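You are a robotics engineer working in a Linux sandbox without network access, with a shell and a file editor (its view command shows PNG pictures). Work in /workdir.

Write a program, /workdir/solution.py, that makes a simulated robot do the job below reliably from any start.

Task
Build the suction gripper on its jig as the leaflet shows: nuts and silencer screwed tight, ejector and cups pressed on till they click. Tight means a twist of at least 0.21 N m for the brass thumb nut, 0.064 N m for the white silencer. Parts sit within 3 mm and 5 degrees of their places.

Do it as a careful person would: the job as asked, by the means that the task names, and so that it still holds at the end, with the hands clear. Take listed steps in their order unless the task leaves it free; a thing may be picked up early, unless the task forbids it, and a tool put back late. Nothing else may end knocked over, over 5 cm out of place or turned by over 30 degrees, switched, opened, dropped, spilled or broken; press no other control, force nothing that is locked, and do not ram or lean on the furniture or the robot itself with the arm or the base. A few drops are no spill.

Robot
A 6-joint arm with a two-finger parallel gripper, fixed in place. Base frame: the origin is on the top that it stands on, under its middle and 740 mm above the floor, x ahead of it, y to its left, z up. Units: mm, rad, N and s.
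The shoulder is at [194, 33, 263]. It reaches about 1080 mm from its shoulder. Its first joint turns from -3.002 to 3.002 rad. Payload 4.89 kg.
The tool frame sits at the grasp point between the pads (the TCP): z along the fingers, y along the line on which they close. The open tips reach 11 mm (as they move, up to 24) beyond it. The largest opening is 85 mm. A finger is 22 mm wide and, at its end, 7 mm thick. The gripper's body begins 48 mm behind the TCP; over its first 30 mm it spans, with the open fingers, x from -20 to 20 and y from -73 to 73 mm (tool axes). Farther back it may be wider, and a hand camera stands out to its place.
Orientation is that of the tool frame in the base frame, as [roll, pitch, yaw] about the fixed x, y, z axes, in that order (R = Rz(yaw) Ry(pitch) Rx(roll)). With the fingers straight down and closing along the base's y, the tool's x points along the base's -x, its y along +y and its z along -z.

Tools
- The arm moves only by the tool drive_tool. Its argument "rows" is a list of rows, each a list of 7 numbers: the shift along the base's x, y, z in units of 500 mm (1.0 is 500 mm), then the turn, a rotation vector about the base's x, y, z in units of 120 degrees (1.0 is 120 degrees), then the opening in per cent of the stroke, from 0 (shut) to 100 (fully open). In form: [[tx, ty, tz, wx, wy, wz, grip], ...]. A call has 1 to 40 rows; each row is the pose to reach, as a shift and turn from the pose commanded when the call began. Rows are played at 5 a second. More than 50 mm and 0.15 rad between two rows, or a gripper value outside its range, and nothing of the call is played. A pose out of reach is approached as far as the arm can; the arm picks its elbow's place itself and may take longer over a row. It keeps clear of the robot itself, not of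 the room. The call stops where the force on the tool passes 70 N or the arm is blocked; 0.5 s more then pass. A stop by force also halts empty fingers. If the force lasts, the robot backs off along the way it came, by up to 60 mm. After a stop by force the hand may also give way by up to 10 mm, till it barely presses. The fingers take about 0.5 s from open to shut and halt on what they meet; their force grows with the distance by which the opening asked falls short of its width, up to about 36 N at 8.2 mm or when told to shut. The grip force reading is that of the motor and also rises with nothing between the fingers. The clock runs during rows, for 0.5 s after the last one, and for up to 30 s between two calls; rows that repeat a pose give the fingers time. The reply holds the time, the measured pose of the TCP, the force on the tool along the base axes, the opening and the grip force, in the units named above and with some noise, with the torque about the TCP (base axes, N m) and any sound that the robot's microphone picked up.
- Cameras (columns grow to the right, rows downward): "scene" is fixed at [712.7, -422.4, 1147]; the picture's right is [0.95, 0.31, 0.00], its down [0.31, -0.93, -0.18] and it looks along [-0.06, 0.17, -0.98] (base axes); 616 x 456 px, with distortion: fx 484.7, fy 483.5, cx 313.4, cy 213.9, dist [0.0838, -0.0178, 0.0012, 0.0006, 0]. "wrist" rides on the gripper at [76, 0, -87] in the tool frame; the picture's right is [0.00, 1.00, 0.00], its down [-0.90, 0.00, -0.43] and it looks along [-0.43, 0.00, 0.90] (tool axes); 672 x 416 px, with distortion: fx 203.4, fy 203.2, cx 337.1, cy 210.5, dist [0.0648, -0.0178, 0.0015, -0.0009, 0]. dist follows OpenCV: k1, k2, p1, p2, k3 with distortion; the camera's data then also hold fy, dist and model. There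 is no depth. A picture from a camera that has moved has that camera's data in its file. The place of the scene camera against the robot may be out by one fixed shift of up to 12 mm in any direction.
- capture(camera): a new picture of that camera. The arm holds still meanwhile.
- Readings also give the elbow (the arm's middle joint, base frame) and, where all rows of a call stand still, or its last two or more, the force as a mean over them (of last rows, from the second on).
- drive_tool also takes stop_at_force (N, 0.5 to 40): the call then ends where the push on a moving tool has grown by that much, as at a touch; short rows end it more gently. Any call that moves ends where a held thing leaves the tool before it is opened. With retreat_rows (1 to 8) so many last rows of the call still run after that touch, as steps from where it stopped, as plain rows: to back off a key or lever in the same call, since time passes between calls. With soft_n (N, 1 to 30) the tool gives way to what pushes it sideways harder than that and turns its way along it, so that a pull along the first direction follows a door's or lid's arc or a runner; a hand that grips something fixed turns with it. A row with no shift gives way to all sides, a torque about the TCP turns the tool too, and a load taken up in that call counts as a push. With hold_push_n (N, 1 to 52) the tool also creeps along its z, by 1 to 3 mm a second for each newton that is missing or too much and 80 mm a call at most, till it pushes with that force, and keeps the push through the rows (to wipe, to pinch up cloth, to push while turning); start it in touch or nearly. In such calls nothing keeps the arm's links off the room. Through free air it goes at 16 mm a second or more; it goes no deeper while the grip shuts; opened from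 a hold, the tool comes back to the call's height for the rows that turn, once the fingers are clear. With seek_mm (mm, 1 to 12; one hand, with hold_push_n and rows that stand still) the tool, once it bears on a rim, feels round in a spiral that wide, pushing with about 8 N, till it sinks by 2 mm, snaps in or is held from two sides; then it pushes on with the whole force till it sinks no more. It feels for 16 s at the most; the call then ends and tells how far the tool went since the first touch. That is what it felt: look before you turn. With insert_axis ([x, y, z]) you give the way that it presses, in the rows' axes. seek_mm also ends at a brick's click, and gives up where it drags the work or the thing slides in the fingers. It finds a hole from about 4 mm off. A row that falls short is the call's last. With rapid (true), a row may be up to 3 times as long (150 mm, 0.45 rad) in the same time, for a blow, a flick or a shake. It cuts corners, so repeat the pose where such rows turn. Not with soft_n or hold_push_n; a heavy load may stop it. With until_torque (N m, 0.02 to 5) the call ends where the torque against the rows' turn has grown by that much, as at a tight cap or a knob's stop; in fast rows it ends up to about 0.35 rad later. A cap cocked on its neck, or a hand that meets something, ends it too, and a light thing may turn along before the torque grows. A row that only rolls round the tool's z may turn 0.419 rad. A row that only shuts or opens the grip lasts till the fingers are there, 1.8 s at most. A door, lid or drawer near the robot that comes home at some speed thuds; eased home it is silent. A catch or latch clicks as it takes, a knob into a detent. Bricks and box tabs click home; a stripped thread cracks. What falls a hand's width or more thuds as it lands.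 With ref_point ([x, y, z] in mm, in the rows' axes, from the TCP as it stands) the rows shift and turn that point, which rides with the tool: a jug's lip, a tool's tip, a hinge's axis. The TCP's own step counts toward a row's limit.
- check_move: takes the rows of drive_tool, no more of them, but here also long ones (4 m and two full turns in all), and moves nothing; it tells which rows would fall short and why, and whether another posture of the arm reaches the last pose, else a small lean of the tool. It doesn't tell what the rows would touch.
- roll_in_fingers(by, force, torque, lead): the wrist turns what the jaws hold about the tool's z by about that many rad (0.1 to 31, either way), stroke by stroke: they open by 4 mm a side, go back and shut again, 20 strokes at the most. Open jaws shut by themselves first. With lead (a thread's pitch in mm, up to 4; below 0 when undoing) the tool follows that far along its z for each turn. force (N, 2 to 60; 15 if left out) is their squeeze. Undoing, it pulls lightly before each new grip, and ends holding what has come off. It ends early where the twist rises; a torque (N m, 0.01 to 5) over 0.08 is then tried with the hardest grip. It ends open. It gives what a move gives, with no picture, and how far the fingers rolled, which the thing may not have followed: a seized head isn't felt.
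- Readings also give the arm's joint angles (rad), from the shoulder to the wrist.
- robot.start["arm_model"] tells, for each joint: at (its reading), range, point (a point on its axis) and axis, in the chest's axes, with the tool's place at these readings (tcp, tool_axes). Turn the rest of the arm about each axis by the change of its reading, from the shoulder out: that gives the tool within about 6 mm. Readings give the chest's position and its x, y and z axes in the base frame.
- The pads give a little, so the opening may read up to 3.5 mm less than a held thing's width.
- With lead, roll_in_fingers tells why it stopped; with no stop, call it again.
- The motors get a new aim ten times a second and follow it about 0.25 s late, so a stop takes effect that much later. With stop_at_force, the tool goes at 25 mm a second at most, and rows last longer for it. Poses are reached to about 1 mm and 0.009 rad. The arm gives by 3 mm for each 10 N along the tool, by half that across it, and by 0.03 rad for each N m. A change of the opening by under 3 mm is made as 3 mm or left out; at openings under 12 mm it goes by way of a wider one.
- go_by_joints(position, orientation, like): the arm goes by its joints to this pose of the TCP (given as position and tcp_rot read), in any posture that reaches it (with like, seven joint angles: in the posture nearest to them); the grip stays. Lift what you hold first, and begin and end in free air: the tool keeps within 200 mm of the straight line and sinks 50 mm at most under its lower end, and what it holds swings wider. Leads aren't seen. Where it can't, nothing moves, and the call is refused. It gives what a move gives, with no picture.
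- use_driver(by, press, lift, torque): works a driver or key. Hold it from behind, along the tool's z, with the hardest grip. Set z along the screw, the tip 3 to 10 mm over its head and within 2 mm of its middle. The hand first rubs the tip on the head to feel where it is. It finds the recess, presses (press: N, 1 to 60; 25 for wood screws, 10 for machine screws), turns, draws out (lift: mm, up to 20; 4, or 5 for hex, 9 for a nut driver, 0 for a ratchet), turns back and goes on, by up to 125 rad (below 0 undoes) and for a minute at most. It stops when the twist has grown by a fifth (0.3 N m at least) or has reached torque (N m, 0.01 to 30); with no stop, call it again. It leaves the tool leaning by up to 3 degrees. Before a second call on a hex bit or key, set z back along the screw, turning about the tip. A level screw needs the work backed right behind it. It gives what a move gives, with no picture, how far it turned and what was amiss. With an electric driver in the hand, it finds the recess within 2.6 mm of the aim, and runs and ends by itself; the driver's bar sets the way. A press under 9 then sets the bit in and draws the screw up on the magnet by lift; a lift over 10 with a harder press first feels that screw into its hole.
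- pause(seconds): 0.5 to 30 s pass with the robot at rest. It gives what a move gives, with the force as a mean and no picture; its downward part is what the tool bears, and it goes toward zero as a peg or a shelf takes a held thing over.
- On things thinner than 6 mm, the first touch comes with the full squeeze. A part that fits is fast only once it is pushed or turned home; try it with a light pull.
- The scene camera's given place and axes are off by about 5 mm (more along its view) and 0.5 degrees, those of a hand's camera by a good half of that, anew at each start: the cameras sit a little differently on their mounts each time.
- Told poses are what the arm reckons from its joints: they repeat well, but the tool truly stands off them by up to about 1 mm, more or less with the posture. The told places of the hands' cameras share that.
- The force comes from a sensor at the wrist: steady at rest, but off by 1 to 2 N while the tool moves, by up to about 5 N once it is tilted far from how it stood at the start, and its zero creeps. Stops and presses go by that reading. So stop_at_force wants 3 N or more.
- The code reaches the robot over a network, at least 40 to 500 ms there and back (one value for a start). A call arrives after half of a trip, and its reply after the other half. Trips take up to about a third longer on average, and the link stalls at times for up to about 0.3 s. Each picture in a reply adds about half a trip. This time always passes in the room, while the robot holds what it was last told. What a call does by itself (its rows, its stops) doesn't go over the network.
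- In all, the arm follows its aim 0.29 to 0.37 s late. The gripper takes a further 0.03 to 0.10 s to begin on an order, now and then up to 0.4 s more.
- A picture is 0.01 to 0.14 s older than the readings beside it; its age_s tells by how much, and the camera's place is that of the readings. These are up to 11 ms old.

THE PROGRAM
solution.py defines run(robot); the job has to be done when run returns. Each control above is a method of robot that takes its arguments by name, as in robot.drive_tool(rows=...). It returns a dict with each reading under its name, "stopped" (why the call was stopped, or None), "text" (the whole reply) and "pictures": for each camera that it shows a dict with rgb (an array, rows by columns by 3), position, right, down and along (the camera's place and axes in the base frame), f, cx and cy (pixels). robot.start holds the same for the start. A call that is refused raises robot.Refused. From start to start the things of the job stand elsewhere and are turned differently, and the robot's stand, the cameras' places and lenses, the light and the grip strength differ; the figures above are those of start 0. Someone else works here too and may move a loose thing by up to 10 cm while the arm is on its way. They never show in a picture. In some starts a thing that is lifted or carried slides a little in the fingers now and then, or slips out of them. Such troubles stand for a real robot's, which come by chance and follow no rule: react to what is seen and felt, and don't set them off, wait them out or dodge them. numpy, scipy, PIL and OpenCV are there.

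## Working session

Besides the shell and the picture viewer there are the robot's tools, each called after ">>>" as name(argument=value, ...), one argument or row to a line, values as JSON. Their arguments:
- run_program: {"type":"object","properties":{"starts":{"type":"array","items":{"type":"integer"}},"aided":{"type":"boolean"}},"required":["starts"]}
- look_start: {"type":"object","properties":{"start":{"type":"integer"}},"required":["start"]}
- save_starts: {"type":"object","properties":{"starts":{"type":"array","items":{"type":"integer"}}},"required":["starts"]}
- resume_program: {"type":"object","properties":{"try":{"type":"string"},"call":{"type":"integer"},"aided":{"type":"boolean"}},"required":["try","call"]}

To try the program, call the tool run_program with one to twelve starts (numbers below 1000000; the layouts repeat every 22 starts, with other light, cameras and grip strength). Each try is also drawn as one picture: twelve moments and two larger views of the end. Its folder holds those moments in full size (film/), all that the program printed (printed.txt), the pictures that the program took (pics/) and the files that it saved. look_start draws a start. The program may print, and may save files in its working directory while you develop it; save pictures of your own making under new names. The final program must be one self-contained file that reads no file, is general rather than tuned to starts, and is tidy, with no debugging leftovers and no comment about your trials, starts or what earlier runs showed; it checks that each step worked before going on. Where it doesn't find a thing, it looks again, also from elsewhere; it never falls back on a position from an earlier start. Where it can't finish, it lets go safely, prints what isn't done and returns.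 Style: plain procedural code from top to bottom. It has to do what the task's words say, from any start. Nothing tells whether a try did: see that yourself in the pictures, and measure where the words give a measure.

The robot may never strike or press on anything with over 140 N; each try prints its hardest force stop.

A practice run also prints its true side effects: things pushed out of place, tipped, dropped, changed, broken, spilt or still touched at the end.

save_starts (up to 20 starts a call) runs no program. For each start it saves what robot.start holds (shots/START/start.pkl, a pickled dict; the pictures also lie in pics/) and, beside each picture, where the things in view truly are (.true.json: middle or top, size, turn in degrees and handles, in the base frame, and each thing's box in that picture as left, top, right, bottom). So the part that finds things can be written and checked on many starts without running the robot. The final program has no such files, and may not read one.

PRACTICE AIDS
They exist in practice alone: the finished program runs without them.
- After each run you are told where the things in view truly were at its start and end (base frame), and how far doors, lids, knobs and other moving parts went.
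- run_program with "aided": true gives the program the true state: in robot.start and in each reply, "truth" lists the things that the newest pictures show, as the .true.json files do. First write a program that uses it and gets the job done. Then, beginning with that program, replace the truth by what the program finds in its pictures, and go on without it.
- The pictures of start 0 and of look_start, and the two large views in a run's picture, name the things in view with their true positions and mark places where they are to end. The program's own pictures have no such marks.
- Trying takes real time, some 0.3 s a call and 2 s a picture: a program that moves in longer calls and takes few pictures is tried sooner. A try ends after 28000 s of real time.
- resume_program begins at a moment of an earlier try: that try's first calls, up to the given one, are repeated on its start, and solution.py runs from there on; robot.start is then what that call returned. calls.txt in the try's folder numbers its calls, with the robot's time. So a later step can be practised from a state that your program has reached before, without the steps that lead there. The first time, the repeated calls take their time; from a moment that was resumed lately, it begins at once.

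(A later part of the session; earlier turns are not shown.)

```bash
cd /workdir && ls && wc -l src/* && cat mk.sh sm.sh
```

```text
__pycache__
a.txt
bench.py
cal.pkl
cal2.pkl
ck.py
cm.npy
devfoot.py
devlib.py
dv.py
e1.py
e2.py
e3.py
ed.py
geo.py
h4.npy
kin.py
m1.py
m2.py
m3.py
m4.py
m5.py
m6.py
m7.py
m_d2.py
m_d3.py
m_d4.py
m_d5.py
m_d6.py
m_d7.py
m_dbg.py
mall.sh
mk.sh
mkck.py
mock.py
mock0.py
mock_a.txt
mock_b.txt
mont.py
pics
runs
sbench.py
shots
sm.sh
solution.py
src
src_old1
src_old2
src_old3
src_old4
start0
stuck.pkl
t1.py
t10.py
t11.py
t12.py
t13.py
t14.py
t15.py
t16.py
t2.py
t20.py
t21.py
t22.py
t23.py
t24.py
t25.py
t26.py
t27.py
t28.py
t3.py
t30.py
t31.py
t32.py
t33.py
t34.py
t4.py
t5.py
t6.py
t7.py
t8.py
t9.py
tab.py
tones.pkl
v
x1.py
x10.py
x11.py
x2.py
x3.py
x4.py
x5.py
x6.py
x7.py
x8.py
x9.py
xs.py
  226 src/a_shapes.py
  307 src/b_arm.py
  123 src/c_fit.py
  137 src/d_find.py
  226 src/d_parts.py
  155 src/e_grip.py
  533 src/f_handle.py
 1707 total
#!/bin/bash
# dev build: src + dev harness + experiment
cd /workdir; (for f in src/[a-z]_*.py; do cat $f; echo; echo; done; cat devfoot.py; cat "$@") > solution.py
#!/bin/bash
# short summary of a run's log
grep -v "^      #" runs/$1/log.txt | grep -v "^  colour\|^  picked\|^  feel" | sed 's/ tool \[.*ax/ tool ax/; s/  */ /g' | cut -c1-${2:-170}
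```

```bash
cd /workdir && cat src/a_shapes.py src/b_arm.py
```

```text
"""Builds the suction gripper on its jig.

Lengths are in mm and poses are 4x4 matrices. Every part is found by fitting the edges of its shape to
the hand camera's pictures, picked with a grip that is checked against the room, measured again in the
fingers, and then set, pressed or screwed into its place.
"""
import re
from functools import lru_cache
from heapq import heapify, heappop, heappush
from itertools import product, takewhile

import cv2
import numpy as np
from scipy.optimize import least_squares
from scipy.spatial.transform import Rotation

UP = np.array([0.0, 0.0, 1.0])
W = {}  # all that is known about the robot and the bench in this run


# ---------------------------------------------------------------- geometry

def unit(v):
    return np.asarray(v, float) / (np.linalg.norm(v, axis=-1, keepdims=True) + 1e-12)


def turn(vector):
    return Rotation.from_rotvec(vector).as_matrix()


def turn_of(matrix):
    return Rotation.from_matrix(matrix).as_rotvec()


def frame(origin=(0, 0, 0), axes=None):
    pose = np.eye(4)
    pose[:3, 3] = origin
    if axes is not None:
        pose[:3, :3] = axes
    return pose


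def flat(x, y, z=0.0, yaw=0.0):
    return frame((x, y, z), turn(yaw * UP))


def inverse(pose):
    return frame(-pose[:3, :3].T @ pose[:3, 3], pose[:3, :3].T)


def apply(pose, points):
    return np.asarray(points, float) @ pose[:3, :3].T + pose[:3, 3]


def shifted(pose, by):
    return frame(pose[:3, 3] + by, pose[:3, :3])


def turned(pose, vector, pivot):
    spin = turn(vector)
    return frame(pivot + spin @ (pose[:3, 3] - pivot), spin @ pose[:3, :3])


def yaw_of(pose):
    return np.arctan2(pose[1, 0], pose[0, 0])


def tilt_of(pose):
    return angle_between(pose[:3, 2], UP)


def heading(yaw):
    return np.array([np.cos(yaw), np.sin(yaw), 0.0])


def angle_between(a, b):
    return float(np.arccos(np.clip(unit(a) @ unit(b), -1, 1)))


def swing(a, b):
    """The shortest turn that takes direction a to direction b."""
    axis = np.cross(a, b)
    if np.linalg.norm(axis) < 1e-9:
        axis = np.cross(a, [0.6, 0.8, 0.0])
    return unit(axis) * angle_between(a, b)


def tool_axes(yaw, lean=0.0):
    """Fingers down, the camera's side toward yaw; a positive lean points the fingers to that side."""
    x = np.cos(lean) * heading(yaw) + np.sin(lean) * UP
    z = np.sin(lean) * heading(yaw) - np.cos(lean) * UP
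    return np.stack([x, np.cross(z, x), z], 1)


# ---------------------------------------------------------------- shapes

def shape(boxes=(), rounds=(), holes=(), lines=(), step=1.0):
    """Boxes are (x, y, low, high, half x, half y), upright cylinders (x, y, low, high, radius).

    Holes (x, y, z, radius) and lines (from, to) only add edges.
    """
    boxes, rounds = np.array(boxes, float).reshape(-1, 6), np.array(rounds, float).reshape(-1, 5)
    lines, circles = list(lines), list(holes)
    for x, y, low, high, hx, hy in boxes:
        corners = [(x - hx, y - hy), (x + hx, y - hy), (x + hx, y + hy), (x - hx, y + hy)]
        for a, b in zip(corners, corners[1:] + corners[:1]):
            lines += [((*a, low), (*b, low)), ((*a, high), (*b, high)), ((*a, low), (*a, high))]
    for x, y, low, high, r in rounds:
        circles += [(x, y, low, r), (x, y, high, r)] if high - low > 1 else [(x, y, (low + high) / 2, r)]
    points, tangents = [np.zeros((0, 3))], [np.zeros((0, 3))]
    for a, b in np.array(lines, float):
        count = max(1, int(np.linalg.norm(b - a) / step))
        points.append(a + (b - a) * ((np.arange(count) + 0.5) / count)[:, None])
        tangents.append(np.tile(unit(b - a), (count, 1)))
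    for x, y, z, r in circles:
        t = np.linspace(0, 2 * np.pi, max(8, int(2 * np.pi * r / step)), endpoint=False)
        points.append(np.stack([x + r * np.cos(t), y + r * np.sin(t), z + 0 * t], 1))
        tangents.append(np.stack([-np.sin(t), np.cos(t), 0 * t], 1))
    low = np.concatenate([np.c_[boxes[:, :2] - boxes[:, 4:], boxes[:, 2]], np.c_[rounds[:, :2] - rounds[:, 4:], rounds[:, 2]]])
    high = np.concatenate([np.c_[boxes[:, :2] + boxes[:, 4:], boxes[:, 3]], np.c_[rounds[:, :2] + rounds[:, 4:], rounds[:, 3]]])
    return {'boxes': boxes, 'rounds': rounds, 'points': np.concatenate(points), 'tangents': np.concatenate(tangents),
            'step': step, 'middle': (low.min(0) + high.max(0)) / 2, 'half': (high.max(0) - low.min(0)) / 2}


BOTH = (-1, 1)
JIG = shape(boxes=[(0, 0, 0, 10, 125, 105)] + [(78 * s, 0, 10, 40, 34, 20) for s in BOTH],
            rounds=[(0, 0, 10, 40, 31.5)] + [(56 * s, 0, 40, 50, 4) for s in BOTH]
            + [(95 * s, 80 * t, 10, 56, 11) for s in BOTH for t in BOTH]
            + [(55 * s, 88 * t, 10, 13, 5) for s in BOTH for t in BOTH])
BOARD = shape(boxes=[(0, 0, 0, 8, 135, 110)],
              rounds=[(x, y, 8, 16, 3) for x in (-105, -35, 35, 105) for y in (0, 70)] + [(35, -70, 8, 16, 9.5)])
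GRIPPER = shape(boxes=[(0, 0, 40, 108, 34, 22)] + [(95 * s, 0, 40, 86, 25, 100) for s in BOTH],
                rounds=[(95 * s, 80 * t, 70, 125, 20) for s in BOTH for t in BOTH], step=2.0)  # the room it takes once built
STAND = shape(boxes=[(0, -30, 0, 100, 143, 178)], rounds=[(60, 0, 100, 330, 76), (-95, -160, 100, 900, 54)], step=20.0)
LEAFLET = shape(boxes=[(0, 2, 0, 303, 210, 2)])  # its frame stands on the lower edge of the face and leans with it
LEAFLET_ROOM = shape(boxes=[(0, 25, 0, 300, 213, 27)], step=20.0)
LEAFLET_FOOT = shape(boxes=[(0, 100, 0, 12, 210, 100)], step=10.0)
LEAFLET_LEAN = frame((0, 0, 2), turn((-0.525, 0, 0)))
SHAPES = {
    'spine': shape(boxes=[(0, 0, 0, 16, 120, 22)] + [(x * s, 0, 16, 21, 2.6, 22) for x in (76.4, 113.6) for s in BOTH],
                   rounds=[(95 * s, 0, 16, 39, 4) for s in BOTH] + [(21 * s, 0, 16, 26, 4) for s in BOTH],
                   holes=[(56 * s, 0, 16, 4.5) for s in BOTH]),
    'rail': shape(boxes=[(0, 0, 0, 14, 100, 15)],
                  rounds=[(80 * s, 0, 14, 35, 4.9) for s in BOTH] + [(80 * s, 0, 35, 45.5, 3.9) for s in BOTH],
                  holes=[(0, 0, 14, 4.7)]),
    'ejector': shape(boxes=[(0, 0, 0, 26, 34, 15)], holes=[(0, 0, 26, 5), (-21, 0, 0, 4.3), (21, 0, 0, 4.3)]),
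    'nut': shape(rounds=[(0, 0, 0, 5, 9), (0, 0, 5, 16, 14.8)], holes=[(0, 0, 16, 4.2), (0, 0, 0, 4.2)]),
    'silencer': shape(rounds=[(0, 0, 0, 8, 4.6), (0, 0, 8, 32.3, 11), (0, 0, 33.7, 34.2, 9.3)]),
    'sleeve': shape(rounds=[(0, 0, 0, 22, 10.5)], holes=[(0, 0, 22, 5.5), (0, 0, 0, 5.5)]),
    'cup': shape(rounds=[(0, 0, 0, 15, 8.7), (0, 0, 15, 15.5, 16.2), (0, 0, 23.5, 24, 16.2), (0, 0, 32.7, 33.2, 20)],
                 holes=[(0, 0, 0, 4)]),
}
ROUND = ('nut', 'silencer', 'sleeve', 'cup')
COUNTS = {'spine': 1, 'rail': 2, 'nut': 2, 'ejector': 1, 'silencer': 1, 'sleeve': 4, 'cup': 4}


def tip_reach(opening):
    """How far the finger tips stand out beyond the tool's point at this opening."""
    return np.sqrt(57.15 ** 2 - (opening / 2 - 6) ** 2) - 32.8


@lru_cache(maxsize=None)
def hand_shape(opening, with_camera=True):
    tip, pad = tip_reach(opening), opening / 2
    boxes = [(0, 0, -80, -48, 20, 40)] + with_camera * [(80, 0, -118, -90, 18, 14), (50, 0, -126, -104, 20, 7)]
    for s in BOTH:
        outer = max(pad + 31, 66)
        boxes += [(0, s * (pad + 3.7), tip - 38, tip, 11, 3.7), (0, s * (pad + 10), tip - 46, tip - 5.5, 8, 3.5),
                  (0, s * (pad + 15), tip - 58, tip - 43, 17, 16), (0, s * (outer + 8) / 2, -98, tip - 58, 19.5, (outer - 8) / 2)]
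    return shape(boxes, [(0, 0, -200, -78, 38)], step=5.0)


def distance(form, points):
    """The signed distance of points, given in the shape's own frame, from the shape."""
    p = points[..., None, :]
    best = np.full(points.shape[:-1], 1e6)
    for rows in (form['boxes'], form['rounds']):
        if len(rows):
            side = p[..., :2] - rows[:, :2]
            side = np.abs(side) - rows[:, 4:] if rows.shape[1] == 6 else np.linalg.norm(side, axis=-1, keepdims=True) - rows[:, 4:]
            out = np.concatenate([side, np.maximum(rows[:, 2] - p[..., 2], p[..., 2] - rows[:, 3])[..., None]], -1)
            best = np.minimum(best, (np.linalg.norm(np.maximum(out, 0), axis=-1) + np.minimum(out.max(-1), 0)).min(-1))
    return best


def hidden(form, points, eye, grow=-0.2):
    """Whether the shape lies between each point and the eye, all in the shape's own frame."""
    p, d = points[:, None, :], (eye - points)[:, None, :] + 1e-7
    hit = np.zeros(len(points), bool)
    for rows in (form['boxes'], form['rounds']):
        if not len(rows):
            continue
        a, b = (rows[:, 2] - grow - p[..., 2]) / d[..., 2], (rows[:, 3] + grow - p[..., 2]) / d[..., 2]
        first, last = np.maximum(np.minimum(a, b), 0), np.minimum(np.maximum(a, b), 1)
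        side, size = p[..., :2] - rows[:, :2], rows[:, 4:] + grow
        if rows.shape[1] == 6:
            a, b = (-size - side) / d[..., :2], (size - side) / d[..., :2]
            enter, leave = np.minimum(a, b).max(-1), np.maximum(a, b).min(-1)
        else:
            dd = (d[..., :2] ** 2).sum(-1)
            near = -(side * d[..., :2]).sum(-1) / dd
            room = near ** 2 - ((side ** 2).sum(-1) - size[:, 0] ** 2) / dd
            half = np.sign(room) * np.sqrt(np.abs(room))
            enter, leave = near - half, near + half
        hit |= (np.maximum(first, enter) < np.minimum(last, leave)).any(1)
    return hit


def outline(form, eye, spacing):
    """Points and tangents of the edges that the eye sees, about one for each spacing, in the shape's frame."""
    points, tangents = [form['points']], [form['tangents']]
    for x, y, low, high, r in form['rounds']:
        side = np.array([eye[0] - x, eye[1] - y])
        far = np.linalg.norm(side)
        if far > 1.5 * r and high - low > 1:
            z = np.arange(low + 0.5, high, form['step'])
            for s in BOTH:
                rim = (x, y) + r * heading(np.arctan2(side[1], side[0]) + s * np.arccos(r / far))[:2]
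                points.append(np.c_[np.tile(rim, (len(z), 1)), z])
                tangents.append(np.tile(UP, (len(z), 1)))
    every = max(1, int(round(spacing / form['step'])))
    points, tangents = np.concatenate(points)[::every], np.concatenate(tangents)[::every]
    seen = ~hidden(form, points, eye)
    return points[seen], tangents[seen]


# ---------------------------------------------------------------- the arm

SHOULDER = np.array([60.0, 0.0, 263.0])  # where the first two axes cross
UPPER, FORE, SIDESTEP, WRIST, HAND = 425.0, 392.0, 134.0, 100.0, 242.0
JOINT_LOW = np.array([-2.9, -0.5, 0.07, -1.1, 0.35, -3.0])
JOINT_HIGH = np.array([2.9, 1.9, 2.78, 4.7, 2.8, 3.0])


class Trouble(Exception):
    """A step did not work out."""


class NoRoom(Trouble):
    """The arm can't get to where a step needs it."""


class Missing(Trouble):
    """A thorough search has found nothing."""


def joints_for(pose):
    """The six joint angles for a pose of the tool, elbow up, or None where it is out of reach."""
    z = pose[:3, 2]
    wrist = pose[:3, 3] - HAND * z - SHOULDER
    out = np.hypot(wrist[0], wrist[1])
    if out < SIDESTEP + 5:
        return None
    base = np.arctan2(wrist[1], wrist[0]) - np.arcsin(SIDESTEP / out)
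    ahead, left = heading(base), heading(base + np.pi / 2)
    link = unit(np.cross(z, left))
    reach = wrist - WRIST * link - SIDESTEP * left
    bend = (reach @ reach - UPPER ** 2 - FORE ** 2) / (2 * UPPER * FORE)
    if abs(bend) > 1:
        return None
    elbow = np.arccos(bend)
    lift = np.arctan2(reach @ ahead, reach[2]) - np.arctan2(FORE * np.sin(elbow), UPPER + FORE * bend)
    return np.array([base, lift, elbow, lift + elbow - np.arctan2(-link[2], link @ ahead),
                     np.arccos(z @ left), np.arctan2(pose[:3, 1] @ link, -pose[:3, 0] @ link)])


def in_range(q):
    return q is not None and (q >= JOINT_LOW).all() and (q <= JOINT_HIGH).all()


def arm_at(q):
    """The tool's pose at these joint angles, and balls (centres, radii) that cover the arm."""
    ahead, left = heading(q[0]), heading(q[0] + np.pi / 2)
    elbow = SHOULDER + UPPER * (np.sin(q[1]) * ahead + np.cos(q[1]) * UP)
    wrist = elbow + FORE * (np.sin(q[1] + q[2]) * ahead + np.cos(q[1] + q[2]) * UP)
    dip = q[1] + q[2] - q[3]
    link = np.cos(dip) * ahead - np.sin(dip) * UP
    z = np.cos(q[4]) * left + np.sin(q[4]) * np.cross(left, link)
    x = -np.cos(q[5]) * link + np.sin(q[5]) * np.cross(link, z)
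    neck = wrist + SIDESTEP * left + WRIST * link
    rods = [(SHOULDER + 138 * left, elbow + 138 * left, 76, 16), (elbow + 7 * left, elbow + 150 * left, 70, 5),
            (elbow + 7 * left, wrist + 7 * left, 64, 14), (wrist - 15 * left, wrist + 134 * left, 58, 6),
            (neck - 115 * link, neck, 56, 5), (neck - 20 * z, neck + 60 * z, 52, 3)]
    centres = np.concatenate([np.linspace(a, b, count) for a, b, _, count in rods])
    radii = np.concatenate([np.full(count, r) for _, _, r, count in rods])
    return frame(neck + HAND * z, np.stack([x, np.cross(z, x), z], 1)), centres, radii


def fixtures():
    return [(form, W[name]) for name, form in (('jig', JIG), ('board', BOARD)) if name in W]


def scenery(but=None):
    """The jig, the board and the parts on the bench, as (shape, pose) pairs."""
    return fixtures() + [(SHAPES[t['kind']], t['pose']) for t in W['things'] if t is not but and t is not W['held']]


def room(but=None):
    leaflet = [(LEAFLET_ROOM, W['leaflet'] @ LEAFLET_LEAN), (LEAFLET_FOOT, W['leaflet'])] if 'leaflet' in W else []
    return scenery(but) + leaflet + [(STAND, np.eye(4))]


def gap(points, others, radii=0.0, enough=25.0):
    """The least distance, up to enough, of balls at these points from the (shape, pose) pairs."""
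    radii, best = np.broadcast_to(radii, len(points)), enough
    for form, pose in others:
        local = (points - pose[:3, 3]) @ pose[:3, :3]
        near = (np.abs(local - form['middle']) - form['half']).max(1) - radii < best
        if near.any():
            best = min(best, (distance(form, local[near]) - radii[near]).min())
    return best


def arm_gap(pose, others):
    """The room that the arm's links have at this pose of the tool; very little where it is out of reach."""
    q = joints_for(pose)
    if not in_range(q):
        return -1000.0
    _, centres, radii = arm_at(q)
    return min(gap(centres, [other for other in others if other[0] is not STAND], radii, 40.0),
               gap(centres[21:], [(STAND, np.eye(4))], 44.0, 40.0), (centres[:, 2] - radii).min())


def hand_points(opening):
    """Points on the hand and on what it holds, in the tool's frame."""
    points = hand_shape(opening)['points']
    if W['held'] is not None:
        points = np.concatenate([points, apply(W['in_hand'], SHAPES[W['held']['kind']]['points'][::4])])
    return points


def cheapest(options, extra, check=None):
    """Of the (cost, choice) pairs, the choice with the least cost plus extra(choice) that passes the check, or None."""
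    queue, refusals = [(cost, True, number) for number, (cost, _) in enumerate(options)], 0
    heapify(queue)
    while queue and queue[0][0] < np.inf and refusals < 30:
        cost, partial, number = heappop(queue)
        choice = options[number][1]
        if partial:
            heappush(queue, (cost + extra(choice), False, number))
        elif check is None or check(choice):
            return choice
        else:
            refusals += 1
    return None


# ---------------------------------------------------------------- moving

def note_reply(reply):
    W['reply'] = reply
    W['tool'] = frame(reply['position'], Rotation.from_euler('xyz', reply['tcp_rot']).as_matrix())
    W['opening'] = float(np.clip(reply['grip_width'], 0, 85))
    W['heard'] += str(reply.get('heard', ''))
    return reply


def holding():
    return W['opening'] > 8 and W['reply']['finger_force'] > 3


def rows_for(poses, opening):
    """The poses as shifts and turns from the pose last told. The turns grow on beyond half a turn."""
    rows, last = [], np.zeros(3)
    for pose in poses:
        spin = turn_of(pose[:3, :3] @ W['aim'][:3, :3].T)
        last = min((spin, spin - 2 * np.pi * unit(spin)), key=lambda other: np.linalg.norm(other - last))
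        rows.append([*(pose[:3, 3] - W['aim'][:3, 3]) / 500, *last / np.radians(120), np.clip(opening / 0.85, 0, 100)])
    return np.array(rows).tolist()


def falls_short(poses, opening):
    """Asks the robot which of these poses it would not get to, and gives how far each is from the end of the list."""
    rows = rows_for(poses, opening)[::-1 - len(poses) // 41][::-1]
    try:
        short = re.search(r'fall short: row ([\d, ]+)', W['robot'].check_move(rows=rows)['text'])
    except W['robot'].Refused:
        return []
    return [len(rows) - int(number) for number in re.findall(r'\d+', short[1])] if short else []


def drive(poses, **options):
    """Plays the poses as rows and tells why they were cut short, if they were. W['aim'] is the pose last told."""
    while poses:
        rows = list(takewhile(lambda row: np.linalg.norm(row[3:6]) < 1.24, rows_for(poses[:40], W['grip'])))
        last, poses = poses[len(rows) - 1], poses[len(rows):]
        reply = note_reply(W['robot'].drive_tool(rows=rows, **options))
        stopped = reply['stopped'] or ('out of reach' in reply['text'] and 'out of reach') or None
        off = inverse(last) @ W['tool']
        astray = np.abs(off[:3, 3]).max() > 1.5 or np.abs(turn_of(off[:3, :3])).max() > 0.014
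        W['aim'] = W['tool'] if stopped or (astray and np.linalg.norm(reply['force']) < 3) else last
        if W['held'] is not None and (not holding() or 'left the tool' in str(stopped)):
            raise Trouble(f"the {W['held']['kind']} has left the fingers")
        if stopped:
            return stopped
    return None


def straight(start, end, step=45.0):
    shift, spin = end[:3, 3] - start[:3, 3], turn_of(end[:3, :3] @ start[:3, :3].T)
    count = int(np.ceil(max(np.linalg.norm(shift) / step, np.linalg.norm(spin) / 0.13, 1)))
    return [frame(start[:3, 3] + shift * k / count, turn(spin * k / count) @ start[:3, :3]) for k in range(1, count + 1)]


def move(goal, step=45.0, **options):
    return drive(straight(W['aim'], goal, step), **options)


def lift(by, step=20.0, **options):
    return move(shifted(W['aim'], by * UP), step, **options)


def set_grip(opening):
    W['grip'] = opening
    if drive([W['aim']] * 3):
        drive([W['aim']] * 4)


def settle(goal):
    """Goes to a pose nearby and trims off what the motors' coarse steps leave."""
    move(goal)
    for _ in range(3):
        off, spin = goal[:3, 3] - W['tool'][:3, 3], turn_of(goal[:3, :3] @ W['tool'][:3, :3].T)
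        if np.linalg.norm(off[:2]) < 0.55 and abs(off[2]) < 1 and np.abs(spin).max() < 0.0065:
            break
        move(shifted(turned(W['aim'], 0.7 * spin, W['aim'][:3, 3]), 0.7 * off))


def swept(start, end):
    """Rows from one pose to another with all joints turning evenly."""
    a, b = joints_for(start), joints_for(end)
    fine = [arm_at(q)[0] for q in np.linspace(a, b, 3 + int(np.abs(b - a).max() / 0.015))]
    rows = [start]
    for last, pose in zip(fine, fine[1:]):
        step = inverse(rows[-1]) @ pose
        if np.linalg.norm(step[:3, 3]) > 47 or np.trace(step[:3, :3]) < 1 + 2 * np.cos(0.14):
            rows.append(last)
    return rows[1:] + [end]


def raised(pose, height, radius=0):
    """The pose lifted to that height and pushed out to that radius at least, or as near to this as the arm gets."""
    outward = (pose[:3, 3] - SHOULDER) * (1, 1, 0)
    high = shifted(pose, max(0, height - pose[2, 3]) * UP + max(0, radius - np.linalg.norm(outward)) * unit(outward))
    for by in (0, -15, 15, -30, 30, -60, 60, -100, 100, -150):
        if in_range(joints_for(shifted(high, by * unit(outward)))):
            return shifted(high, by * unit(outward))
    return pose


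def route(start, goal, opening):
    """Rows that lead clear of everything known: up, across and down, as low as that can be done."""
    points, others, best, chosen = hand_points(opening), room(), 1.0, None
    if joints_for(start) is None or joints_for(goal) is None:
        return straight(start, goal) if np.linalg.norm(start[:3, 3] - goal[:3, 3]) < 30 else None

    def space(pose):
        hand, reach = apply(pose, points), arm_gap(pose, others)
        return min(gap(hand, others, enough=12.0), hand[:, 2].min() - 38, 12.0 if reach == -1000 else reach + 4)

    ends = [(pose[:3, 3], 12 - space(pose)) for pose in (start, goal)]
    for radius, height in product((0, 400, 500), (0, 100, 130, 160, 200, 260, 330, 400)):
        a, b = raised(start, height, radius), raised(goal, height, radius)
        rows, least = straight(start, a) + swept(a, b) + straight(b, goal), 12.0
        for pose in (p for one, two in zip([start] + rows, rows) for p in straight(one, two, 25.0)):
            excused = max(0, *(lack - 0.15 * np.linalg.norm(pose[:3, 3] - end) for end, lack in ends))
            least = min(least, space(pose) + excused)
            if least <= best + 1:
                break
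        else:
            if start is W['aim'] and falls_short(rows, opening):
                chosen = chosen or rows
            else:
                best, chosen = least, rows
        if best >= 11:
            break
    return chosen


def within_reach(tool, opening):
    """Whether the robot is ready to come down to this pose from above."""
    if joints_for(W['aim']) is None:
        return True
    above = raised(tool, tool[2, 3] + 100)
    return min(falls_short(swept(W['aim'], above)[::-2][::-1] + straight(above, tool, 50.0), opening), default=9) > 1


def travel(goal, opening=None):
    """Takes the tool to a pose in free air; empty fingers go to the given opening on the way."""
    rows = route(W['aim'], goal, max(W['opening'], opening or 0))
    if rows is None:
        raise NoRoom('there is no clear way for the arm')
    if opening is not None and W['held'] is None:
        W['grip'] = opening
    stopped = drive(rows)
    if stopped and np.linalg.norm(W['tool'][:3, 3] - goal[:3, 3]) > 4:
        raise (NoRoom if 'blocked' in stopped else Trouble)('the arm was stopped on its way: ' + stopped)
    if W['aim'] is not rows[-1]:
        move(goal)


def look():
    """A picture from the hand camera, once the arm is at rest. The force that it then reads counts as none."""
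    drive([W['aim']])
    W['free'] = np.array(W['reply']['force'])
    return make_view(W['robot'].capture(camera='wrist')['pictures']['wrist'], W['tool'], W['opening'])


def look_at(point, distance, earlier=()):
    """A picture of the point from about that far off, from another side than the earlier views."""
    others, here, options = room(), joints_for(W['aim']), []
    for farther, lean, yaw in product((1, 1.35, 1.8), (0, -0.3, 0.3, -0.6, 0.6), np.arange(24) * np.pi / 12):
        axes = tool_axes(yaw, lean)
        sight = axes @ W['mount'][:3, 2]
        tool = frame(point - farther * distance * sight - axes @ W['mount'][:3, 3], axes)
        q = joints_for(tool)
        if in_range(q):
            alike = sum(max(0, 0.65 - angle_between(sight, point - camera(view)[:3, 3])) for view in earlier)
            effort = np.abs(q - here) @ (1, 1, 1, 0.5, 0.5, 0.3) if here is not None else 0
            options.append((effort + 3 * abs(lean) + 8 * alike + 8 * (farther - 1), tool))

    def hindrance(tool):
        eye, mark = (tool @ W['mount'])[:3, 3], np.r_[point[:2], max(point[2], 12)]
        blind = any(hidden(form, apply(inverse(pose), [mark]), apply(inverse(pose), eye))[0]
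                    for form, pose in others if gap(mark[None], [(form, pose)]) > 8)
        clear = arm_gap(tool, others) > 12 and gap(apply(tool, hand_points(85)), others) > 15
        return 6 * blind if clear and route(W['aim'], tool, 85) else np.inf

    tool = cheapest(options, hindrance, lambda tool: within_reach(tool, 85))
    if tool is None:
        raise NoRoom('there is no place to look from')
    travel(tool, 85)
    return look()
```

```bash
cd /workdir && cat src/c_fit.py src/d_find.py
```

```text
# ---------------------------------------------------------------- pictures and edge fitting

def make_view(picture, tool=None, opening=85.0):
    """A picture with its camera; with the tool's pose given, it is one of the hand camera."""
    axes = np.stack([picture['right'], picture['down'], picture['along']], 1)
    rgb = np.asarray(picture['rgb'], np.float32)
    return {'image': cv2.GaussianBlur(rgb, (0, 0), 0.7), 'told': frame(picture['position'], turn(turn_of(axes))),
            'focal': np.array([picture['f'], picture.get('fy', picture['f'])]),
            'centre': np.array([picture['cx'], picture['cy']]), 'dist': np.array(picture.get('dist', np.zeros(5)), float),
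            'tool': tool, 'hand': None if tool is None else hand_shape(opening, False)}


def camera(view):
    return view['told'] if view['tool'] is None else view['told'] @ W['eye']


def project(view, points):
    c = apply(inverse(camera(view)), points)
    xy = np.clip(c[..., :2] / np.maximum(c[..., 2:], 1e-3), -2.0, 2.0)
    x, y = xy[..., 0], xy[..., 1]
    k1, k2, p1, p2, k3 = view['dist']
    r = np.minimum(x * x + y * y, 3.6)
    gain = 1 + r * (k1 + r * (k2 + r * k3))
    pixels = np.stack([x * gain + 2 * p1 * x * y + p2 * (r + 2 * x * x), y * gain + p1 * (r + 2 * y * y) + 2 * p2 * x * y], -1)
    return np.where((c[..., 2:] > 20) & (r[..., None] < 3.6), pixels * view['focal'] + view['centre'], -99.0)


def rays(view, pixels):
    bent = (np.asarray(pixels, float) - view['centre']) / view['focal']
    k1, k2, p1, p2, k3 = view['dist']
    x, y = bent[..., 0], bent[..., 1]
    for _ in range(8):
        r = np.minimum(x * x + y * y, 3.6)
        gain = 1 + r * (k1 + r * (k2 + r * k3))
        x, y = ((bent[..., 0] - 2 * p1 * x * y - p2 * (r + 2 * x * x)) / gain,
                (bent[..., 1] - p1 * (r + 2 * y * y) - 2 * p2 * x * y) / gain)
    return unit(np.stack([x, y, np.ones_like(x)], -1) @ camera(view)[:3, :3].T)


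def at_height(view, pixels, z):
    eye, d = camera(view)[:3, 3], rays(view, pixels)
    return eye + d * ((z - eye[2]) / np.minimum(d[..., 2:], -1e-3))


def in_picture(view, pixels, margin=3):
    rows, columns = view['image'].shape[:2]
    return (pixels >= margin).all(-1) & (pixels < (columns - 1 - margin, rows - 1 - margin)).all(-1)


def covered(view, points, others=()):
    """Whether the hand or one of the other (shape, pose) pairs hides each point."""
    eye = camera(view)[:3, 3]
    out = np.zeros(len(points), bool)
    for form, pose in list(others) + ([] if view['tool'] is None else [(view['hand'], view['tool'])]):
        back = inverse(pose)
        out |= hidden(form, apply(back, points), apply(back, eye), 0.8 if form is view['hand'] else -0.5)
    return out


def seen_edges(form, pose, view, others=(), pixels_apart=2.0):
    """The shape's visible edge points: in the base frame, in the picture, and their normals there."""
    eye = apply(inverse(pose), camera(view)[:3, 3])
    spacing = pixels_apart * np.linalg.norm(eye - form['middle']) / view['focal'][0]
    points, tangents = outline(form, eye, spacing)
    ahead, points = apply(pose, points + 0.2 * tangents), apply(pose, points)
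    pixels = project(view, points)
    along = unit(project(view, ahead) - pixels)
    keep = in_picture(view, pixels) & ~covered(view, points, others)
    return points[keep], pixels[keep], np.stack([-along[keep, 1], along[keep, 0]], 1)


def sample(image, pixels):
    maps = np.ascontiguousarray(pixels, np.float32)
    return cv2.remap(image, maps, None, cv2.INTER_LINEAR, borderMode=cv2.BORDER_REPLICATE)


def find_edges(view, pixels, normals, spread):
    """For each point the offset along its normal to the likeliest edge, and that edge's strength from 0 to 1."""
    offsets = np.arange(-np.ceil(2 * spread) - 1.5, np.ceil(2 * spread) + 1.6, 0.5)
    line = pixels[:, None] + offsets[:, None] * normals[:, None]
    aside = np.stack([-normals[:, 1], normals[:, 0]], 1)[:, None]
    colour = sum(sample(view['image'], line + k * aside) for k in (-1, 0, 1)) / 3
    slope = np.linalg.norm(colour[:, 2:] - colour[:, :-2], axis=2)
    left, mid, right = slope[:, :-2], slope[:, 1:-1], slope[:, 2:]
    strength = np.where((mid >= left) & (mid > right), mid ** 2 / (mid ** 2 + 6.0 ** 2), 0)
    best = np.argmax(strength * (1 + 0.1 * np.log1p(mid)) * np.exp(-0.5 * (offsets[2:-2] / (spread + 0.5)) ** 2), 1)
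    pick = np.arange(len(pixels)), best
    fine = 0.25 * (left[pick] - right[pick]) / np.minimum(left[pick] - 2 * mid[pick] + right[pick], -1e-6)
    return offsets[2:-2][best] + np.clip(fine, -0.3, 0.3), strength[pick]


def edge_terms(form, pose, view, others, spread):
    """Edge points, their pixel offsets, weights, and how many pixels each moves for a mm along each base axis."""
    points, pixels, normals = seen_edges(form, pose, view, others)
    if not len(points):
        return points, np.zeros(0), np.zeros(0), points
    offset, strength = find_edges(view, pixels, normals, spread)
    rate = np.stack([((project(view, points + 0.1 * e) - pixels) * normals).sum(1) / 0.1 for e in np.eye(3)], 1)
    return points, offset, strength / (1 + (offset / spread) ** 2) ** 2, np.clip(rate, -10, 10)


LYING = (50, 50, 0.3, 0.002, 0.002, 1)  # how freely a fit may shift and turn a thing: along, then about x, y, z
STANDING = (50, 50, 0.3, 0.002, 0.002, 0.002)
LOOSE = (30, 30, 30, 0.6, 0.6, 0.6)
COARSE, FINE = (4, 4, 3, 2, 2, 1.3, 1, 0.8, 0.8), (2, 1.5, 1, 0.8, 0.8)


def fit(form, pose, views, freedom, others=(), spreads=COARSE, axes=np.eye(3)):
    """Draws the shape's edges onto those of the pictures. Gives the pose and the share of edges that match."""
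    total, share = np.zeros(6), 0.0
    for spread in spreads:
        pivot = apply(pose, form['middle'])
        points, offset, weight, rate = map(np.concatenate, zip(*[edge_terms(form, pose, v, others, spread) for v in views]))
        if len(points) < 10:
            return pose, 0.0
        share = float(weight.mean())
        rows = np.c_[rate @ axes, np.cross(points - pivot, rate) @ axes]
        weight = weight / max(spread, 1.0) ** 2
        stiff = 1 / np.square(freedom)
        step = np.linalg.solve(rows.T @ (rows * weight[:, None]) + np.diag(stiff), rows.T @ (weight * offset) - stiff * total)
        total += step
        pose = shifted(turned(pose, axes @ step[3:], pivot), axes @ step[:3])
    return pose, share
# ---------------------------------------------------------------- colours

def ramp(values, none, full):
    return np.clip((values - none) / (full - none), 0, 1)


def filled(layer):
    outlines, _ = cv2.findContours(np.uint8(layer > 0.5), cv2.RETR_EXTERNAL, cv2.CHAIN_APPROX_SIMPLE)
    return np.maximum(layer, cv2.drawContours(np.zeros_like(layer), outlines, -1, 1, cv2.FILLED))


def layers(view):
    """Per pixel: lightness and warmth against the bench's tone, and how well the colour suits each thing."""
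    if view.get('tone') is not W['tone']:
        red, green, blue = np.moveaxis(np.log(view['image'] + 10) - W['tone'], 2, 0).astype(np.float32)
        light, warm, yellow = (red + green + blue) / 3, red - blue, green - (red + blue) / 2
        grey = ramp(warm, -0.04, -0.11) * ramp(warm, -0.42, -0.32)
        glare = ramp(view['image'].max(2), 240, 250) * ramp(light, 0.12, 0.22) * ramp(abs(yellow), 0.1, 0.06)
        gold = ramp(yellow, 0.07, 0.14)
        gold = filled(np.maximum(gold, glare * cv2.dilate(gold, np.ones((31, 31)))))
        view['tone'], view['layers'] = W['tone'], {
            'light': light, 'jig': ramp(warm, -0.05, -0.45) * ramp(warm, -1.0, -0.75), 'nut': gold, 'sleeve': gold, 'cup': ramp(warm, -0.65, -0.9),
            'bench': ramp(abs(warm), 0.1, 0.06) * ramp(abs(yellow), 0.05, 0.03) * ramp(light, -0.8, -0.55),
            'board': ramp(warm, 0.15, 0.28) * ramp(abs(yellow - 0.03), 0.1, 0.06),
            'ejector': ramp(yellow, -0.05, -0.14) * ramp(warm, 0.05, 0.25),
            'rail': np.maximum(grey * ramp(light, -0.1, -0.35), ramp(light, -0.75, -1.05) * ramp(abs(warm), 0.45, 0.3)),
            'spine': np.maximum(grey * ramp(light, -0.8, -0.45), glare),
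            'silencer': np.maximum(grey * ramp(light, -0.45, -0.1), glare)}
    return view['layers']


def note_bench_tone(views):
    """Takes the bench's colour from a ring close around the jig."""
    ring = apply(W['jig'], [(x, y, 0) for x in range(-160, 161, 10) for y in range(-130, 131, 10) if abs(x) > 135 or abs(y) > 115])
    ring = ring[[gap(point[None] + UP, room()) > 3 for point in ring]]
    tones = [sample(v['image'], project(v, ring)[None])[0][in_picture(v, project(v, ring)) & ~covered(v, ring, room())] for v in views]
    tones = np.log(np.concatenate(tones) + 10)
    light = tones.mean(1, keepdims=True)
    W['tone'] = np.percentile(light, 65) + np.median(tones - light, 0)


def clear_sight(view, others, height=11.0):
    """1 for the pixels that see down to that height, 0 where the hand or one of these stands in the way."""
    rows, columns = view['image'].shape[:2]
    pixels = np.stack(np.meshgrid(np.arange(1.5, columns, 4), np.arange(1.5, rows, 4)), -1)
    blind = covered(view, at_height(view, pixels.reshape(-1, 2), height), others).reshape(pixels.shape[:2])
    return cv2.erode(cv2.resize(1 - np.float32(blind), (columns, rows)).round(), np.ones((5, 5)))


# ---------------------------------------------------------------- finding the jig, the board and the leaflet

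def top_marks(form, values, step):
    """Points on the shape's top and on the bench around it, each with the value that goes with its height."""
    x, y = [np.arange(step / 2 - reach, reach, step) for reach in step * np.ceil((form['half'][:2] + 20) / step)]
    points = np.stack(np.broadcast_arrays(x[:, None], y, 0.0), -1).reshape(-1, 3)
    expected = np.zeros(len(points))
    for height, value in values:
        inside = distance(form, points * (1, 1, 0) + (height - 0.5) * UP) < 0
        points[inside, 2], expected[inside] = height, value
    return points, expected


def jig_marks(step):
    return (*top_marks(JIG, ((10, 1.0), (40, 0.45), (56, 0.25)), step), 'jig')


def leaflet_marks():
    """Points on the lowest row of the leaflet's pictures and on the bench before it, with their lightness."""
    x, z = [a.ravel() for a in np.meshgrid(np.arange(-204.0, 205, 12), np.arange(-30.0, 100, 12))]
    dark = (z > 17) & (z < 84) & (abs(x - 99) < 40) | (np.hypot((x + 100) / 40, (z - 46) / 24) < 1)
    return np.where(z[:, None] > 0, apply(LEAFLET_LEAN, np.c_[x, 0 * x, z]), np.c_[x, z, 0 * x]), np.where(dark, -1.0, 0.1 * (z > 0)), 'light'


def likeness(view, marks, places, blur):
    """How well the picture correlates with the marks (points, values, layer) at each place (x, y, yaw)."""
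    points, expected, layer = marks
    image, scores = cv2.GaussianBlur(layers(view)[layer], (0, 0), blur), []
    sight = cv2.GaussianBlur(clear_sight(view, ()), (0, 0), blur) ** 4
    for chunk in np.array_split(places, 1 + len(places) // 500):
        spun = (points[:, 0] + 1j * points[:, 1]) * np.exp(1j * chunk[:, 2:]) + chunk[:, :1] + 1j * chunk[:, 1:2]
        pixels = project(view, np.stack(np.broadcast_arrays(spun.real, spun.imag, points[:, 2]), -1))
        seen = in_picture(view, pixels) * sample(sight, pixels) + 1e-6
        a, b = [c - (seen * c).sum(1, keepdims=True) / seen.sum(1, keepdims=True) for c in (sample(image, pixels), expected)]
        spread = ((seen * a * a).mean(1) + 0.1 * expected.var()) * expected.var()
        scores.append((seen * a * b).mean(1) / np.sqrt(spread))
    return np.concatenate(scores)


def search(views, marks, around, reach, step):
    """The best pose for the marks and its score, within reach (x, y, yaw) of a pose, coarse to fine."""
    best, score = around, 0.0
    for _ in range(3):
        grid = np.stack(np.meshgrid(*[np.arange(-r, r + s / 2, s) for r, s in zip(reach, step)]), -1).reshape(-1, 3)
        places = np.c_[apply(best, grid * (1, 1, 0))[:, :2], yaw_of(best) + grid[:, 2]]
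        blurs = [max(0.4 * step[0], 4.0) * v['focal'][0] / np.linalg.norm(camera(v)[:3, 3] - best[:3, 3]) for v in views]
        scores = np.array([likeness(v, marks, places, blur) for v, blur in zip(views, blurs)])
        pick = np.argmax((np.maximum(scores, 0) ** 2).sum(0))
        best, score = flat(places[pick, 0], places[pick, 1], 0, places[pick, 2]), scores[:, pick].max()
        reach, step = np.multiply(step, 4 / 3), np.divide(step, 3)
    return best, score


def find_jig(views):
    return search(views, jig_marks(26), flat(550, 0), (550, 800, np.pi / 2), (25, 25, 0.3))


def find_board(views):
    """The board lies beside one short side of the jig."""
    marks = (*top_marks(BOARD, ((8, 1.0),), 20), 'board')
    return max((search(views, marks, W['jig'] @ flat(0, 0, 0, yaw) @ flat(340, 0), (100, 160, 0.3), (20, 20, 0.15))
                for yaw in (0, np.pi)), key=lambda found: found[1])


def find_leaflet(views):
    """The leaflet stands behind one long side of the jig and faces it."""
    return max((search(views, leaflet_marks(), W['jig'] @ flat(0, 0, 0, yaw) @ flat(0, 220), (240, 105, 0.3), (15, 15, 0.1))
                for yaw in (0, np.pi)), key=lambda found: found[1])


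def calibrate(views):
    """Finds the jig's pose and, with it, how the hand camera truly sits on its mount. Says whether the views agree."""
    jig, sightings = W['jig'], []
    for view in views:
        pose, share = fit(JIG, jig, [view], (10, 10, 10, 0.03, 0.03, 0.1))
        if share < 0.55 and len(seen_edges(JIG, jig, view)[0]) > 150:
            pose, _ = search([view], jig_marks(10), jig, (32, 32, 0.12), (8, 8, 0.06))
            pose, share = fit(JIG, pose, [view], (10, 10, 10, 0.03, 0.03, 0.1), spreads=(8, 8, 6, 5) + COARSE + FINE)
        points, pixels, _ = seen_edges(JIG, pose, view, pixels_apart=8)
        if share > 0.5 and len(points) > 35:
            sightings.append((view, apply(inverse(pose), points), pixels))

    def misfit(x):
        W['jig'], W['eye'] = jig @ flat(x[0], x[1], 0, x[2] / 100), frame(x[3:6], turn(x[6:] / 100))
        return np.concatenate([(project(v, apply(W['jig'], p)) - u).ravel() for v, p, u in sightings] + [x[3:6] / 3, x[6:]])

    rest = misfit(least_squares(misfit, np.zeros(9), loss='soft_l1').x)
    return len(sightings) > 2 and np.abs(rest).mean() < 0.5
```

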